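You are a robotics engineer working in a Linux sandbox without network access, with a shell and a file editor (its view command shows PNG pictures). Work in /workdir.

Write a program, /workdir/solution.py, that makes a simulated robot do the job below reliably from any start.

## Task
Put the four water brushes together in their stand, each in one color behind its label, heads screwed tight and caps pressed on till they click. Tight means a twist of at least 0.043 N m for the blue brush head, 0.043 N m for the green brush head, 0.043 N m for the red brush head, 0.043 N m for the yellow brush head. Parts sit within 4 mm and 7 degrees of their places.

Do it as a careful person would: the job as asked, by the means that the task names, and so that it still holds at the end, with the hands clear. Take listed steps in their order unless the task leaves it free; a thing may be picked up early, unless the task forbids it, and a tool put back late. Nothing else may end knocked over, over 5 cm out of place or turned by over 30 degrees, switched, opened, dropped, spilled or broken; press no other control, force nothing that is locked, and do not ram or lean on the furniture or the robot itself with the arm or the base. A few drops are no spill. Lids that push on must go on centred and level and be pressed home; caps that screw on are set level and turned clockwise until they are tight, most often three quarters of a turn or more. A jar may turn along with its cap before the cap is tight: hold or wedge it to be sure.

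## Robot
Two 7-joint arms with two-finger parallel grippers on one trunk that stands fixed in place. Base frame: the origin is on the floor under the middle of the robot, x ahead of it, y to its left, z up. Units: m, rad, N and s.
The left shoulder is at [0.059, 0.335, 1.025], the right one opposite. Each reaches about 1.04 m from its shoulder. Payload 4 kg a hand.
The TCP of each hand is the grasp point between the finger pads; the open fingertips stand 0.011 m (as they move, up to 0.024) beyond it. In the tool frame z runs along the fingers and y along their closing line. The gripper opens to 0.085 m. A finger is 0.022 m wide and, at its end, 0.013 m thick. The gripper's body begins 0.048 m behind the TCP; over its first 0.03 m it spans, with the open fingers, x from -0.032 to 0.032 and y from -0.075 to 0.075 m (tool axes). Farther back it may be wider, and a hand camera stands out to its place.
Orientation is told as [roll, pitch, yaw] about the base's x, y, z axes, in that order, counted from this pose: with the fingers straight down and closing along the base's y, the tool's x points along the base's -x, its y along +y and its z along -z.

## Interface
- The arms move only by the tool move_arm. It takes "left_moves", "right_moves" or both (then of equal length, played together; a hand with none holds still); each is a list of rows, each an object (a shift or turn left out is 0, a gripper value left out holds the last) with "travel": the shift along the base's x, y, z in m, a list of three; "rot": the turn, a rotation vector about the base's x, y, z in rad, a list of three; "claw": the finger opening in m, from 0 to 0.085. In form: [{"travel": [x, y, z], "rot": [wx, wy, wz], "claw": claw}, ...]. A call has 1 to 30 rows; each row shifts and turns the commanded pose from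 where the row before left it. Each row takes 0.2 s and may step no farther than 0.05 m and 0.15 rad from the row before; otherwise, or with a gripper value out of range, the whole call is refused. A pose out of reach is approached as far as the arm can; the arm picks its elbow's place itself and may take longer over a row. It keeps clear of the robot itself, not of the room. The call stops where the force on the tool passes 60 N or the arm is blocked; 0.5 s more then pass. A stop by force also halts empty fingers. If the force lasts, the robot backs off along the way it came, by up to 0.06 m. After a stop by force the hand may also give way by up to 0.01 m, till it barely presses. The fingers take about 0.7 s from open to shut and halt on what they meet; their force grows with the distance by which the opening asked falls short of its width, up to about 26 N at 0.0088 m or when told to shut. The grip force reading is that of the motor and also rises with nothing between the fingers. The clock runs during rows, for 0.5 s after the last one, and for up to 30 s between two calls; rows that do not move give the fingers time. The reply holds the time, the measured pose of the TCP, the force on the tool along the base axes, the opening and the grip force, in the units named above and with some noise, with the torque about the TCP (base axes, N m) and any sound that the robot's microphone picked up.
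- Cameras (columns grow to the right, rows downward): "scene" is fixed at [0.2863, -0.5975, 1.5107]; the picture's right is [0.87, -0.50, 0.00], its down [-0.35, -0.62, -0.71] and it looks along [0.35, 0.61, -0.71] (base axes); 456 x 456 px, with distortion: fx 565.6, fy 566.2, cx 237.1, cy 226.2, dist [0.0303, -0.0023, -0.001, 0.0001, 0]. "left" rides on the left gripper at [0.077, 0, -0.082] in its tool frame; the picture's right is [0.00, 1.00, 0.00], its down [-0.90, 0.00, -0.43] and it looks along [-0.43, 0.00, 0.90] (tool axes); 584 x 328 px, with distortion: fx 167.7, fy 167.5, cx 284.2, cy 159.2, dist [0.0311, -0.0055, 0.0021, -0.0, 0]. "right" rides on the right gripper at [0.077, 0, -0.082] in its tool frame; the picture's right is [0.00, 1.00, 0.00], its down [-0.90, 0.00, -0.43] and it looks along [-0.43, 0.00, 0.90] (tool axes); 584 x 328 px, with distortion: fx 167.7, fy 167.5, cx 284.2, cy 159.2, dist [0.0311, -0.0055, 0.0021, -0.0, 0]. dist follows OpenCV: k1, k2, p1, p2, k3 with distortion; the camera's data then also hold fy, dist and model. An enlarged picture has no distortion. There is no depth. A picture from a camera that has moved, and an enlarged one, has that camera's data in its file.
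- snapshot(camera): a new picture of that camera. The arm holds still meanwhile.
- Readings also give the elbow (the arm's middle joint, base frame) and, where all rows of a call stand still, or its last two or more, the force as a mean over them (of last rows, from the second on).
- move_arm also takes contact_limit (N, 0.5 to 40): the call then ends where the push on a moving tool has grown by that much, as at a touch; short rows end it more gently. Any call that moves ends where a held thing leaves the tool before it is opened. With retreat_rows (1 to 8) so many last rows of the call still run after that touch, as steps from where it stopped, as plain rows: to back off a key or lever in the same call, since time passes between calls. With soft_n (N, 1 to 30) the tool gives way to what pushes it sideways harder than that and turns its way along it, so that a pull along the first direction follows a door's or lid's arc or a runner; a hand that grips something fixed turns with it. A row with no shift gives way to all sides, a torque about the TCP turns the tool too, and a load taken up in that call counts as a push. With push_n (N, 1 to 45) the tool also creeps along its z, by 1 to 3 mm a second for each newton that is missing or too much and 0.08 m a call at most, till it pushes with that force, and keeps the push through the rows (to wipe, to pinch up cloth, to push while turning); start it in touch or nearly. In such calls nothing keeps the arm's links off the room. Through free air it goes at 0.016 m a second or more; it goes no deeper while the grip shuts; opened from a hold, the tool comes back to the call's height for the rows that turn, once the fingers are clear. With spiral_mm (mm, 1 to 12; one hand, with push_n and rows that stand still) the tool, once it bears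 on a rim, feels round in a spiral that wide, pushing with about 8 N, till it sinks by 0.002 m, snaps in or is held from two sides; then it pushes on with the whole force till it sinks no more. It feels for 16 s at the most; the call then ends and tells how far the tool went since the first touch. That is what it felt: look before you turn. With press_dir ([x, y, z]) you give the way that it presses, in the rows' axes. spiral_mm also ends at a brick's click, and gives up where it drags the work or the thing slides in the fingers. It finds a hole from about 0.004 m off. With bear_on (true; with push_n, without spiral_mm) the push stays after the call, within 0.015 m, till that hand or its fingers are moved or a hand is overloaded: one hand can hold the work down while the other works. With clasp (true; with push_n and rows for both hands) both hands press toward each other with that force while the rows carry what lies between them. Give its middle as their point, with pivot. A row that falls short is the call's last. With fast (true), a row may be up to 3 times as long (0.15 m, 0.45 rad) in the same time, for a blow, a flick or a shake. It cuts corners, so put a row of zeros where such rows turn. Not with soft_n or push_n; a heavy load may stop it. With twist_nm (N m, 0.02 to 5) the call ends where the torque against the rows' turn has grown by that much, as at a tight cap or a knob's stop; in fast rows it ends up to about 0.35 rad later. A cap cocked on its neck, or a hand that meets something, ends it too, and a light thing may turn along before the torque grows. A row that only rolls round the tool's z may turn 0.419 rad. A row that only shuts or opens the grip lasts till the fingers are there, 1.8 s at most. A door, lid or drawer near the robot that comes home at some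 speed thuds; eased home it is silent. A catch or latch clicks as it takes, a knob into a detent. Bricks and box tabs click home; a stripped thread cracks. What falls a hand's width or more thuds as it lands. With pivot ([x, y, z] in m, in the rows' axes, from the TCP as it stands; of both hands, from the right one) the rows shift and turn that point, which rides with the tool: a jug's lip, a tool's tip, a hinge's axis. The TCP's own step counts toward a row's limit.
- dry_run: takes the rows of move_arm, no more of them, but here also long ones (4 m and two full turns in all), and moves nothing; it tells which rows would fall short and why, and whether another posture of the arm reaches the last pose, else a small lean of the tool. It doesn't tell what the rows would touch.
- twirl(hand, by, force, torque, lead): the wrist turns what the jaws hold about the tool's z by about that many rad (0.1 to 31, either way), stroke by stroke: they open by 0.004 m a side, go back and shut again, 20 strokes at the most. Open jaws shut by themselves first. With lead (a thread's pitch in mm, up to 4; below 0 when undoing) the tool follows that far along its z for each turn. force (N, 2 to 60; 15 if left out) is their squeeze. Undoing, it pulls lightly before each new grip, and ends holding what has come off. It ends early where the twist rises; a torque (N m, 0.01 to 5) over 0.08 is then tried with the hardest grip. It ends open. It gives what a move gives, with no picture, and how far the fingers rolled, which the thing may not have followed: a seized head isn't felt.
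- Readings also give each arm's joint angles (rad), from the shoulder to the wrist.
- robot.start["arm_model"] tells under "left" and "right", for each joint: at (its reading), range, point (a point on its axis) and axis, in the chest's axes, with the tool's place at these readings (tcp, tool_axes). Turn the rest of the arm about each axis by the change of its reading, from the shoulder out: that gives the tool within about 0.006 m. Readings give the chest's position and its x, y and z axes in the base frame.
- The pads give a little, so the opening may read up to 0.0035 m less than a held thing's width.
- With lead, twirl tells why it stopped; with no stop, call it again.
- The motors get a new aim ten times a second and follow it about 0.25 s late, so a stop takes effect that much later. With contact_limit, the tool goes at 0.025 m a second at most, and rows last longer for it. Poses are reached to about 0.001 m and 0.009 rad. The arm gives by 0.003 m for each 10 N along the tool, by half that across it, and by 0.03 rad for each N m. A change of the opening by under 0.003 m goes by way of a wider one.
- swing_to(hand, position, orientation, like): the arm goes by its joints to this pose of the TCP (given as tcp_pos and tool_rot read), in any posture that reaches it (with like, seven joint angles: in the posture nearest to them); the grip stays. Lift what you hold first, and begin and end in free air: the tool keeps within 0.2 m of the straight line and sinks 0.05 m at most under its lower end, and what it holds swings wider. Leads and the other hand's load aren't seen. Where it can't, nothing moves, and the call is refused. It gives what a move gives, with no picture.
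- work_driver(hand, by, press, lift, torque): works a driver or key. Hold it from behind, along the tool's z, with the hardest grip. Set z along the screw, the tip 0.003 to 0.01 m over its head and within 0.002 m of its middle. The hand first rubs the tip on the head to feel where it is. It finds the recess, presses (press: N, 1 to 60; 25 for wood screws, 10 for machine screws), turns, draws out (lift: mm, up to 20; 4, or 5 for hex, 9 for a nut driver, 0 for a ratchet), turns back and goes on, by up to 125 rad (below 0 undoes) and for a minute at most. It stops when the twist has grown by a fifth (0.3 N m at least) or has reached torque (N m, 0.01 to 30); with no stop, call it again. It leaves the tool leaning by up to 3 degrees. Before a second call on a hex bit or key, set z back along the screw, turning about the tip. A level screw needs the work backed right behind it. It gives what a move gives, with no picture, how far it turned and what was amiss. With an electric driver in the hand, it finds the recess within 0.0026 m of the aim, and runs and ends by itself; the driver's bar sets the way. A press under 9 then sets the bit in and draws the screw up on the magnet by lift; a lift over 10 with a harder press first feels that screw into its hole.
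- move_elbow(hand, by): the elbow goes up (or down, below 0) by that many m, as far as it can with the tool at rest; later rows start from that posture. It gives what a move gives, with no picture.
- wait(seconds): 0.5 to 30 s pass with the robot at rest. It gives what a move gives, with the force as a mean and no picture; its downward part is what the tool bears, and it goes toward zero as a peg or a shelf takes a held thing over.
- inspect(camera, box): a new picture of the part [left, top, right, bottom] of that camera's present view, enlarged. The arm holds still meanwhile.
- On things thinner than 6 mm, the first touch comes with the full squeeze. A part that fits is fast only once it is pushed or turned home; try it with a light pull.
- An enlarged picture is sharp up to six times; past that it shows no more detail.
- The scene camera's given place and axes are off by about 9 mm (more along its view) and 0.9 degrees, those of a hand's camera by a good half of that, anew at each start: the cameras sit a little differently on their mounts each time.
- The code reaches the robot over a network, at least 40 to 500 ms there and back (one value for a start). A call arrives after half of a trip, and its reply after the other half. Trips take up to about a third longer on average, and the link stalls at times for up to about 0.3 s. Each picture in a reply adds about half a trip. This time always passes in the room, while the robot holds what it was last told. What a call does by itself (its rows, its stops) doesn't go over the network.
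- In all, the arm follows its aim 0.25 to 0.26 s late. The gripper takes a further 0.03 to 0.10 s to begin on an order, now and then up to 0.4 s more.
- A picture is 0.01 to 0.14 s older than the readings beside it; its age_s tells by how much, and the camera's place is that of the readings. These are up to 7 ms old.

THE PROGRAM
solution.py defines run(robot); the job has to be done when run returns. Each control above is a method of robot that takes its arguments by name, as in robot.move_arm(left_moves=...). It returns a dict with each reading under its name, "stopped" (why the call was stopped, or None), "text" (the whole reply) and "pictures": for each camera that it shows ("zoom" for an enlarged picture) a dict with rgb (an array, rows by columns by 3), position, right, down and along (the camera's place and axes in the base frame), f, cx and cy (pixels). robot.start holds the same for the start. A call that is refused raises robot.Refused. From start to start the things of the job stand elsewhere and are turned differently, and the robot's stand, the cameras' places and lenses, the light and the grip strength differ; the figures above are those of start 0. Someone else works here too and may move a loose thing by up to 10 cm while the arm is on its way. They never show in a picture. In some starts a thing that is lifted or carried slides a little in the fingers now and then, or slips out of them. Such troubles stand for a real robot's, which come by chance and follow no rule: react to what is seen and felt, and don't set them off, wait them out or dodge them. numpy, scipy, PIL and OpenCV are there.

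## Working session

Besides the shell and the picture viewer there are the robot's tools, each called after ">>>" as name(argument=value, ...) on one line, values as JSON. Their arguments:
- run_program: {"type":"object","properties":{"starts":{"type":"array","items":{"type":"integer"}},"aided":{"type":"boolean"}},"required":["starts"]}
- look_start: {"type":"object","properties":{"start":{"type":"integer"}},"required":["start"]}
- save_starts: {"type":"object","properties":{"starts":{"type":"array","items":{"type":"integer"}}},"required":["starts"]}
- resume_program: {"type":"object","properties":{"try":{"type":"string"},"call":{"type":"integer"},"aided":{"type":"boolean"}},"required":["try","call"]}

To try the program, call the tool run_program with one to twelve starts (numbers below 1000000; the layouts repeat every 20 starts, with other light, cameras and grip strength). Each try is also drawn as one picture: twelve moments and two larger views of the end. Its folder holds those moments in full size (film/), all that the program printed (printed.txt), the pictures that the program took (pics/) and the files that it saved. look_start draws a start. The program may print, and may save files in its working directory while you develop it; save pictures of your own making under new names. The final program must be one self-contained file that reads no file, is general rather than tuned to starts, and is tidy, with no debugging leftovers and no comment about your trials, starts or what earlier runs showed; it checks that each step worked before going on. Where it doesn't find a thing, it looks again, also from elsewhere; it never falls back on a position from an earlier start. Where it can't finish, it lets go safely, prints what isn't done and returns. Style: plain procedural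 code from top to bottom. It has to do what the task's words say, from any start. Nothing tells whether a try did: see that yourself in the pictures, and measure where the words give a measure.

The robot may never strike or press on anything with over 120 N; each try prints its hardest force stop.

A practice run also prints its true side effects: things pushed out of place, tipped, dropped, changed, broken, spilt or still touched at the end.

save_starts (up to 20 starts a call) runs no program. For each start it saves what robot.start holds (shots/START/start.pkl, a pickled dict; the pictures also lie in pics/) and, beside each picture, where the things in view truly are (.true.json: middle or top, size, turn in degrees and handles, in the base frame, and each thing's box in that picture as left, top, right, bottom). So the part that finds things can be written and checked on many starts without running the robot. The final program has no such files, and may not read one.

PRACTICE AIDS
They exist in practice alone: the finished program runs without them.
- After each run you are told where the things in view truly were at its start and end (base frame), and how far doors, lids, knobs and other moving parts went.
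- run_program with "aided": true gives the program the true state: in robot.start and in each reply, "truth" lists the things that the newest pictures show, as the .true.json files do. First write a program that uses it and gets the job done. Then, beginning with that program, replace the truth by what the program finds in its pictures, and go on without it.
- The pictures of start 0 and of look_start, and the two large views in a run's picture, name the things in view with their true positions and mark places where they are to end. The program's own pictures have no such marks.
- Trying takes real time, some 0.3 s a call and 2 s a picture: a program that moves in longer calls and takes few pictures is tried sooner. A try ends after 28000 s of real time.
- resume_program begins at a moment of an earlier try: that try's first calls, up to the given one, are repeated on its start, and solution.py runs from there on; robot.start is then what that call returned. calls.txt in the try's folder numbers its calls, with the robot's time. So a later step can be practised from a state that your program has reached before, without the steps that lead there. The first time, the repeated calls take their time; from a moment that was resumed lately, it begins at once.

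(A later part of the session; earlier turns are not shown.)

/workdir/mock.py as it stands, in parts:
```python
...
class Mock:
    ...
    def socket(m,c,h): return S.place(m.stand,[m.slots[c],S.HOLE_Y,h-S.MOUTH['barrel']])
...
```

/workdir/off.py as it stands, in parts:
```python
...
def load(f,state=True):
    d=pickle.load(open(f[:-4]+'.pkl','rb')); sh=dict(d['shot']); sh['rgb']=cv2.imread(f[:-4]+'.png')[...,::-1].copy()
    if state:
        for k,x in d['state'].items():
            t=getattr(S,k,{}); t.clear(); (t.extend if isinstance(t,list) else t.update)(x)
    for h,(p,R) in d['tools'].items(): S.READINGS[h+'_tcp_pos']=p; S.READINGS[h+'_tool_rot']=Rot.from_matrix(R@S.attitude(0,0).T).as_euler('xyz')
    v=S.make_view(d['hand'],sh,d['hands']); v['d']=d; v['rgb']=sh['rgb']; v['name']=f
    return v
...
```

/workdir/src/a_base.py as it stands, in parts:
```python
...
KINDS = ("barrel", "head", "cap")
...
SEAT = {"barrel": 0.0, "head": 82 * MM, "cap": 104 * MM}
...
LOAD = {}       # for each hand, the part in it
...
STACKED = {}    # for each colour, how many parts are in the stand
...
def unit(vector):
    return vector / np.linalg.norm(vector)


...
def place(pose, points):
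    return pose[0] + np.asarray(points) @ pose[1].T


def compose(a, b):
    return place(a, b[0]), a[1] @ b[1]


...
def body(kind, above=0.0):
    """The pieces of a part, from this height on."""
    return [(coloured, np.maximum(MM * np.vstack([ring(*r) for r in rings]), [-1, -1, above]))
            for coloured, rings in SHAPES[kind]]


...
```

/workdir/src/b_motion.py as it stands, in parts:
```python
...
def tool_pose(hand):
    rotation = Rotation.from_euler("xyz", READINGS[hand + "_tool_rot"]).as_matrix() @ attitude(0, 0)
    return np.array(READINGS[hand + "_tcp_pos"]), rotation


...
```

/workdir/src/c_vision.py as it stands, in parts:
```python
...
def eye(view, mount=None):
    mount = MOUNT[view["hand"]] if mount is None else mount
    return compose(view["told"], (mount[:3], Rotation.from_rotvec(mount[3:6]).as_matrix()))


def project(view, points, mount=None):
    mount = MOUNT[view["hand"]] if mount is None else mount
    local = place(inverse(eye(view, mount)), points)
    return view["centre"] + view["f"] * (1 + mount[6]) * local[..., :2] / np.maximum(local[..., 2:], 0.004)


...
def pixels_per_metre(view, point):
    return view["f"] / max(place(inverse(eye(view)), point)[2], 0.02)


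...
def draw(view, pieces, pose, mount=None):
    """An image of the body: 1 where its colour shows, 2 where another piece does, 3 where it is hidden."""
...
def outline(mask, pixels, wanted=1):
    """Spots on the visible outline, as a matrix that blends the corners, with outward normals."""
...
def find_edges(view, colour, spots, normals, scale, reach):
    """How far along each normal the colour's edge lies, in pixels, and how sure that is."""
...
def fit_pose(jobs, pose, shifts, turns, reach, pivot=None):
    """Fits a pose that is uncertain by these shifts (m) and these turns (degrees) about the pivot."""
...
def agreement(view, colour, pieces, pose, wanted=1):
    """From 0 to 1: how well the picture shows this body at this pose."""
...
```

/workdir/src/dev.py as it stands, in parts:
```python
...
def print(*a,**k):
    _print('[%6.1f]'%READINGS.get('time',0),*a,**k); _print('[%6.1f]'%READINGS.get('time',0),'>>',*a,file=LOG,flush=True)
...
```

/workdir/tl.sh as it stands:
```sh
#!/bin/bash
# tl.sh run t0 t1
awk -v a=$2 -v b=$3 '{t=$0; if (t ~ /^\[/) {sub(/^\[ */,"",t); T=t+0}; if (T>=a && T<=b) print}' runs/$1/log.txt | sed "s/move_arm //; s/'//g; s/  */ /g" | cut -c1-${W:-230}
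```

View /workdir/v/a.png

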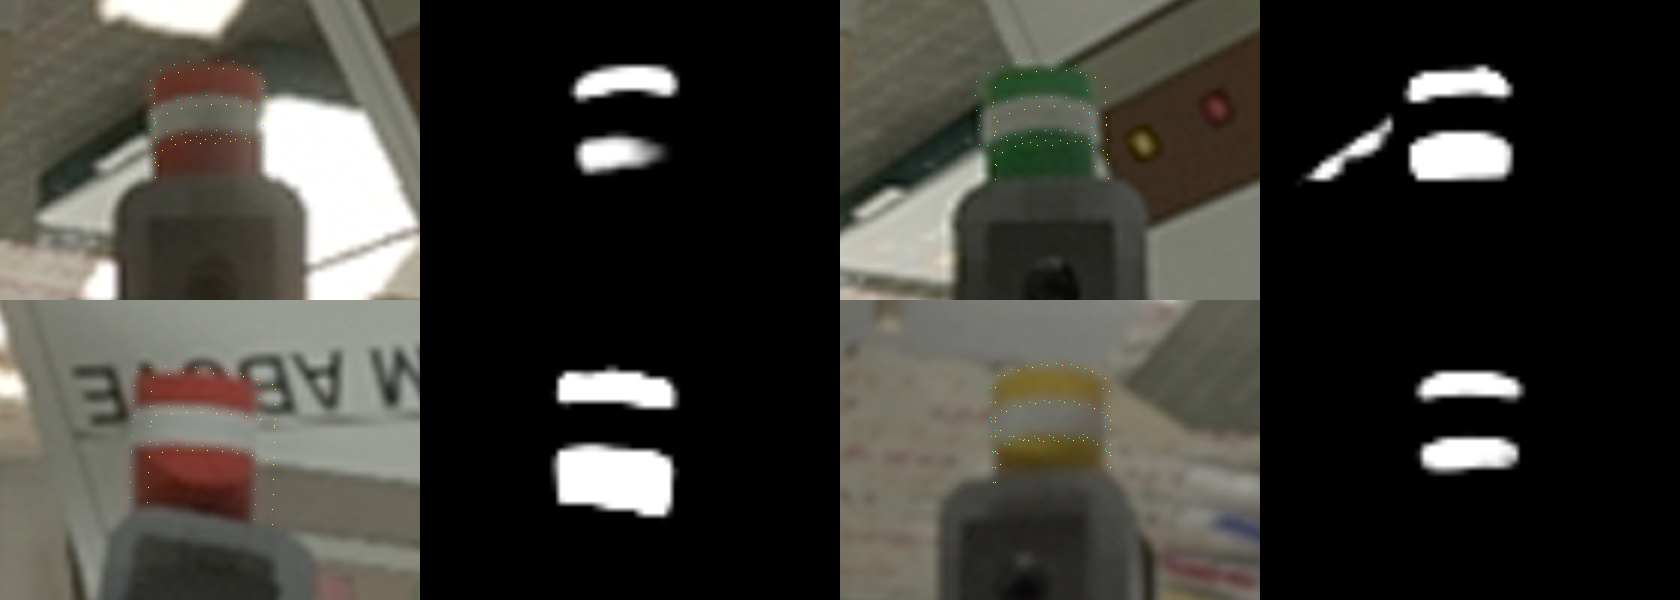

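View /workdir/v/b.png

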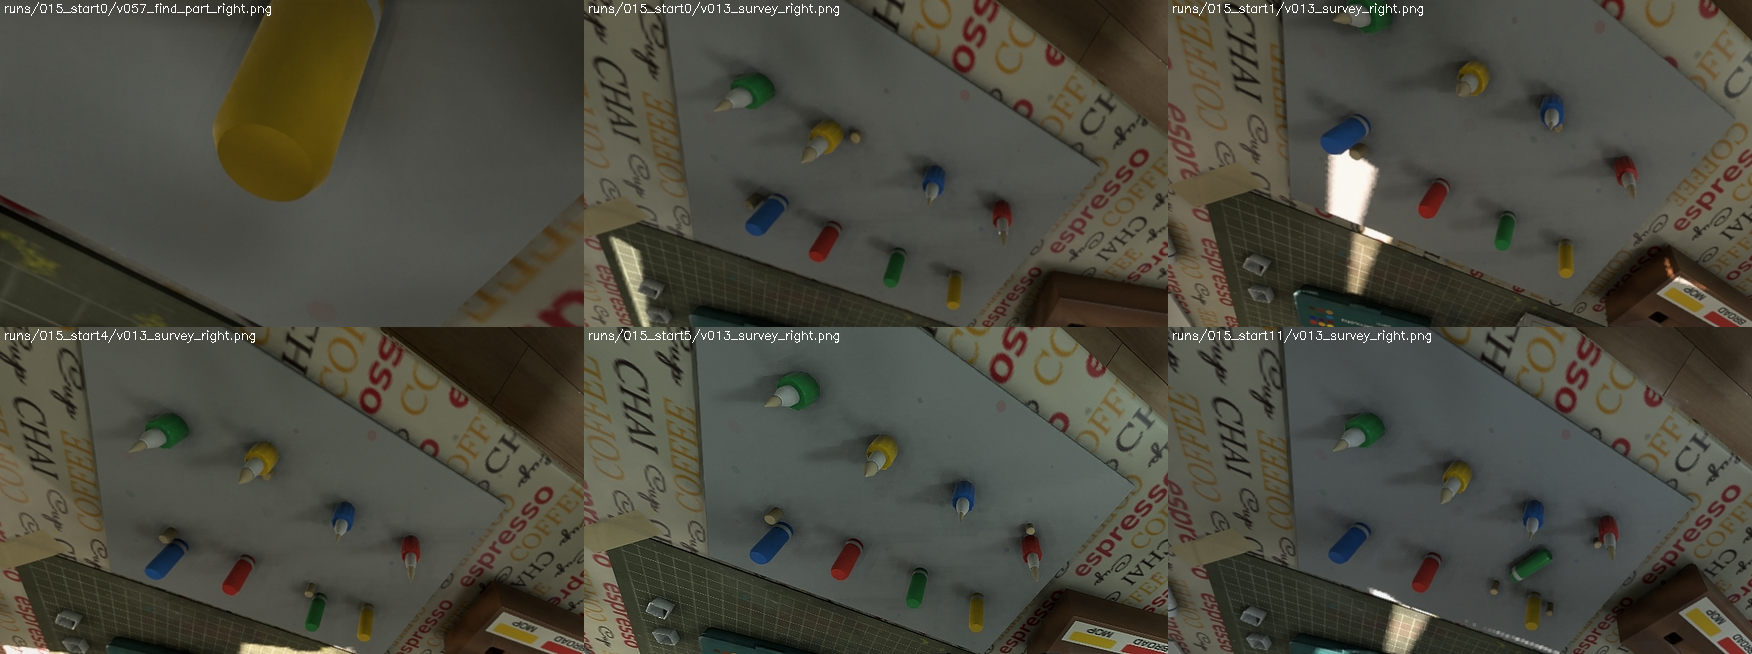

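```bash
cd /workdir && cat > e.py <<'E'
from off import *
cv2.setNumThreads(1)
# mean outward edge offset (mm) on the sides, per kind, in the watcher's views
res={k:[] for k in S.KINDS}
for f in sorted(glob.glob('runs/015_start*/v*_check_home_*.png')):
    v=load(f)
    for c in S.COLOURS:
        if not S.STACKED[c]: continue
        k=S.KINDS[S.STACKED[c]-1]
        pose=S.socket(c,S.SEAT[k]); q=S.project(v,pose[0])
        if not(100<q[0]<480): continue
        pieces=S.body(k,36*S.MM*(k=='barrel'))
        pose=S.fit_pose([(v,c,pieces)],pose,np.diag([.7,.7,2])*S.MM,np.eye(3)[:2],2*S.MM,S.socket(c)[0])
        px=[S.project(v,S.place(pose,p)) for _,p in pieces]; b,n=S.outline(S.draw(v,pieces,pose),px)
        if len(b)<20: continue
        sc=S.pixels_per_metre(v,pose[0]); o,w=S.find_edges(v,c,b@np.vstack(px),n,sc,.8*S.MM)
        P=b@np.vstack([p for _,p in pieces]); ax=S.unit(S.project(v,S.place(pose,.02*S.UP))-S.project(v,pose[0])); side=abs(n@ax)<.3
        res[k].append([np.average(o[side],weights=w[side]+1e-6)/sc*1000,w[side].mean(),sc/1000,S.agreement(v,c,pieces,pose)])
for k,r in res.items(): r=np.array(r); r=r[r[:,1]>.5]; print(k,len(r),np.median(r,axis=0),r.std(axis=0))
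v=load('runs/015_start4/v069_aim_left.png'); pose=S.compose(S.tool_pose('right'),S.LOAD['right']['grip'])
x,y=S.project(v,S.place(pose,.0115*S.UP)).round().astype(int); hsv=cv2.cvtColor(v['smooth'],cv2.COLOR_RGB2HSV)
for dy in(-14,-12,-4,-2): print(hsv[y+dy,x-10:x+11].T.round(2)); 
print(cv2.GaussianBlur(v['glare'].astype(np.float32),(0,0),10)[y-2,x-10:x+11].round(2))
E
python e.py; grep -h "# twist" runs/015_start*/log.txt | grep ", 5)" | sed 's/.*float64(//; s/),.*//' | tr '\n' ' '; grep -h -B1 "snug, swivel\|'snug', 'swivel'" runs/015_start*/log.txt | grep -c swivel; W=330 ./tl.sh 015_start7 1092 1106 | sed 's/ j \[[^]]*\]//'
```

```text
barrel 58 [-0.083  0.817  1.987  0.741] [0.132 0.063 0.766 0.13 ]
head 61 [-0.079  0.774  1.708  0.632] [0.141 0.053 0.611 0.08 ]
cap 30 [-0.11   0.799  1.614  0.707] [0.096 0.04  0.239 0.049]
[[15.79 12.58 11.86 12.03 12.33 13.06 14.95 16.6  17.01 17.31 17.75 17.48 16.49 15.27 14.16 13.1  13.2  15.26 20.39 31.35 54.45]
 [ 0.55  0.64  0.67  0.65  0.61  0.57  0.54  0.52  0.5   0.49  0.48  0.48  0.49  0.5   0.5   0.52  0.52  0.46  0.35  0.22  0.12]
 [60.57 62.28 62.21 62.69 63.83 64.53 64.44 64.12 64.28 65.57 67.41 68.45 69.13 71.06 73.89 76.09 78.18 80.85 82.76 81.23 82.27]]
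[[ 23.54  22.09  23.65  27.24  31.55  35.68  38.94  41.54  42.58  42.83  42.53  41.41  39.85  37.41  34.3   30.39  27.56  28.14  32.5   40.18  50.84]
 [  0.42   0.39   0.35   0.3    0.26   0.23   0.21   0.2    0.2    0.21   0.21   0.21   0.2    0.2    0.21   0.23   0.25   0.24   0.16   0.09   0.04]
 [ 58.8   68.48  72.4   73.3   73.29  72.94  71.71  70.13  69.24  69.09  69.99  72.06  74.69  77.88  81.87  85.73  89.58  97.86 127.28 175.08 211.13]]
[[ 21.55  14.32  11.57  11.41  11.86  12.1   11.91  11.85  12.01  12.29  13.04  13.67  14.21  14.64  14.9   15.47  15.59  14.94  14.35  14.8   15.38]
 [  0.32   0.57   0.72   0.75   0.75   0.73   0.7    0.67   0.64   0.62   0.59   0.56   0.54   0.52   0.49   0.45   0.41   0.3    0.14   0.05   0.01]
 [ 78.46  59.38  54.25  53.21  51.96  50.88  50.02  49.39  48.87  49.52  51.2   53.19  55.31  58.61  64.44  71.04  76.51  90.64 140.47 212.64 248.3 ]]
[[ 23.72  16.07  13.28  12.59  12.8   12.93  12.89  13.41  14.19  14.58  14.71  15.04  15.93  16.94  17.43  17.71  16.94  15.83  15.41  15.89  17.94]
 [  0.24   0.51   0.69   0.72   0.71   0.69   0.66   0.64   0.62   0.58   0.55   0.52   0.5    0.49   0.46   0.43   0.39   0.28   0.13   0.05   0.01]
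 [ 96.38  60.44  50.36  49.11  47.71  46.66  45.81  45.49  45.37  46.09  47.45  49.29  51.86  55.67  61.    66.8   72.13  86.06 135.06 207.39 245.5 ]]
[0.02 0.02 0.02 0.03 0.03 0.04 0.05 0.05 0.06 0.07 0.08 0.1  0.11 0.13 0.15 0.16 0.18 0.2  0.22 0.24 0.26]
0.139 0.148 0.088 0.146 0.154 0.186 0.176 0.172 0.094 0.134 0.108 0.086 0.136 0.091 0.162 0.102 0.108 0.134 0.152 0.136 0.088 0.096 0.218 53
[1092.5] 559 [screw, settle] right 1 {} p [ 0.4682 -0.1284 0.8834] yaw -64 tilt 1 F [-0.1, -0.1, 0.6] M [-0.01, 0.0, -0.02] w 0.0307 
[1093.7] 560 [screw, set_opening] right 1 {} p [ 0.4678 -0.128 0.8833] yaw -64 tilt 1 F [-0.1, -0.4, 0.4] M [0.01, 0.02, 0.03] w 0.0156 
[1098.8] 561 [screw, swivel] right 23 {pivot: [0.0004, -0.0007, -0.0297], twist_nm: 0.086, push_n: 2.5} p [ 0.4688 -0.1299 0.8823] yaw -213 tilt 1 F [0.3, -0.6, -0.1] M [-0.04, -0.02, 0.09] w 0.0156 STOP stopped in row 19 (right hand): the torque grew by the amount asked; the commanded po
[1098.8] # swivel (0.0s) [1.5, -0.0, -1.1]
[1099.8] 562 [snug, swivel] right 2 {pivot: [-0.0006, 0.0003, -0.0297]} p [ 0.4688 -0.1301 0.8823] yaw -215 tilt 1 F [0.4, 0.4, 0.5] M [-0.03, 0.05, 0.23] w 0.0156 
[1099.8] # swivel (0.0s) [1.5, -0.2, -1.1]
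[1101.0] 563 wait [snug, twist] right 0 {seconds: 0.5} p [ 0.4688 -0.13 0.8824] yaw -215 tilt 1 F [-0.1, -0.4, 0.4] M [-0.04, -0.02, 0.21] w 0.0156 
[1102.1] 564 wait [snug, twist] right 0 {seconds: 0.5} p [ 0.4688 -0.1301 0.8824] yaw -215 tilt 1 F [0.2, 0.5, -0.3] M [0.02, 0.0, 0.26] w 0.0156 
[1102.1] # twist (0.0s) (np.float64(0.235), 2)
[1103.2] 565 wait [snug, twist] right 0 {seconds: 0.5} p [ 0.4688 -0.1301 0.8824] yaw -215 tilt 1 F [0.7, 0.3, 0.2] M [-0.01, 0.01, 0.26] w 0.0156 
[1104.3] 566 wait [snug, twist] right 0 {seconds: 0.5} p [ 0.4688 -0.1301 0.8824] yaw -215 tilt 1 F [-0.7, -0.2, -0.2] M [-0.02, -0.02, 0.21] w 0.0156 
[1105.4] 567 wait [snug, twist] right 0 {seconds: 0.5} p [ 0.4688 -0.1301 0.8824] yaw -215 tilt 1 F [0.2, 0.0, -0.6] M [-0.03, 0.02, 0.2] w 0.0156 
```

```bash
cd /workdir && for s in 0 1 4 5 7; do echo "== $s"; grep "# twist\|=== MOUNT head\|twist_nm.*STOP" runs/015_start$s/log.txt | sed 's/.*float64(\([^)]*\)), \([0-9]\))/\1\/\2/; s/.*=== MOUNT/\n/; s/.*twist_nm.*STOP.*/ STOP/' | tr '\n' ' ' | sed 's/  head/\n head/g'; echo; done; grep -h "=== OK head" runs/015_start{1,4}/log.txt
```

```text
== 0

 head yellow 0  STOP 0.139/2 0.139/5 -0.002/6 
 head red 0  STOP 0.14/2 0.148/5 -0.002/6 
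 head green 0  STOP 0.09/2 0.045/2 0.115/2 0.088/5 0.178/2 0.146/5 0.007/6 
 head blue 0  STOP 0.14/2 0.154/5 -0.012/6 
== 1

 head blue 0 
 head blue 1 
 head blue 2  STOP 0.19/2 0.186/5 -0.009/6 
 head green 0  STOP 0.195/2 0.176/5 0.018/6 
 head red 0  STOP 0.17/2 0.172/5 0.002/6 
 head yellow 0  STOP 0.125/2 0.094/5 0.007/6 
== 4

 head blue 0  STOP 0.12/2 0.134/5 -0.007/6 
 head green 0  STOP 0.115/2 0.108/5 -0.007/6 
 head red 0  STOP 0.105/2 0.086/5 0.095/2 0.157/2 0.136/5 0.005/6 
 head yellow 0  STOP 0.121/2 0.091/5 0.002/6 
== 5

 head blue 0  STOP 0.159/2 0.162/5 0.008/6 
 head green 0  STOP 0.122/2 0.102/5 0.003/6 
 head red 0  STOP 0.071/2 0.045/2 0.11/2 0.108/5 0.009/6 
 head yellow 0  STOP 0.144/2 0.134/5 0.015/6 
== 7

 head blue 0  STOP 0.075/2 0.065/2 0.085/2 0.14/2 0.152/5 -0.012/6 
 head green 0  STOP 0.14/2 0.136/5 0.005/6 
 head red 0  STOP 0.065/2 0.09/2 0.115/2 0.088/5 0.125/2 0.096/5 -0.003/6 
 head yellow 0  STOP 0.235/2 0.218/5 0.008/6 
[ 700.8] === OK head blue ([0.64, 0.028, 0.878], [0.854, 0.902], 0, 119.0)
[ 864.2] === OK head green ([0.635, -0.032, 0.88], [0.854, 0.905], 0, 151.0)
[1006.7] === OK head red ([0.63, -0.092, 0.881], [0.854, 0.908], 0, 58.0)
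[1151.5] === OK head yellow ([0.625, -0.152, 0.881], [0.854, 0.907], 0, 148.0)
[ 600.0] === OK head blue ([0.569, 0.102, 0.878], [0.854, 0.902], 0, 78.0)
[ 762.0] === OK head green ([0.573, 0.042, 0.88], [0.854, 0.905], 0, 118.0)
[ 924.6] === OK head red ([0.577, -0.018, 0.881], [0.854, 0.908], 0, 38.0)
[1075.1] === OK head yellow ([0.581, -0.077, 0.881], [0.854, 0.907], 0, -150.0)
```

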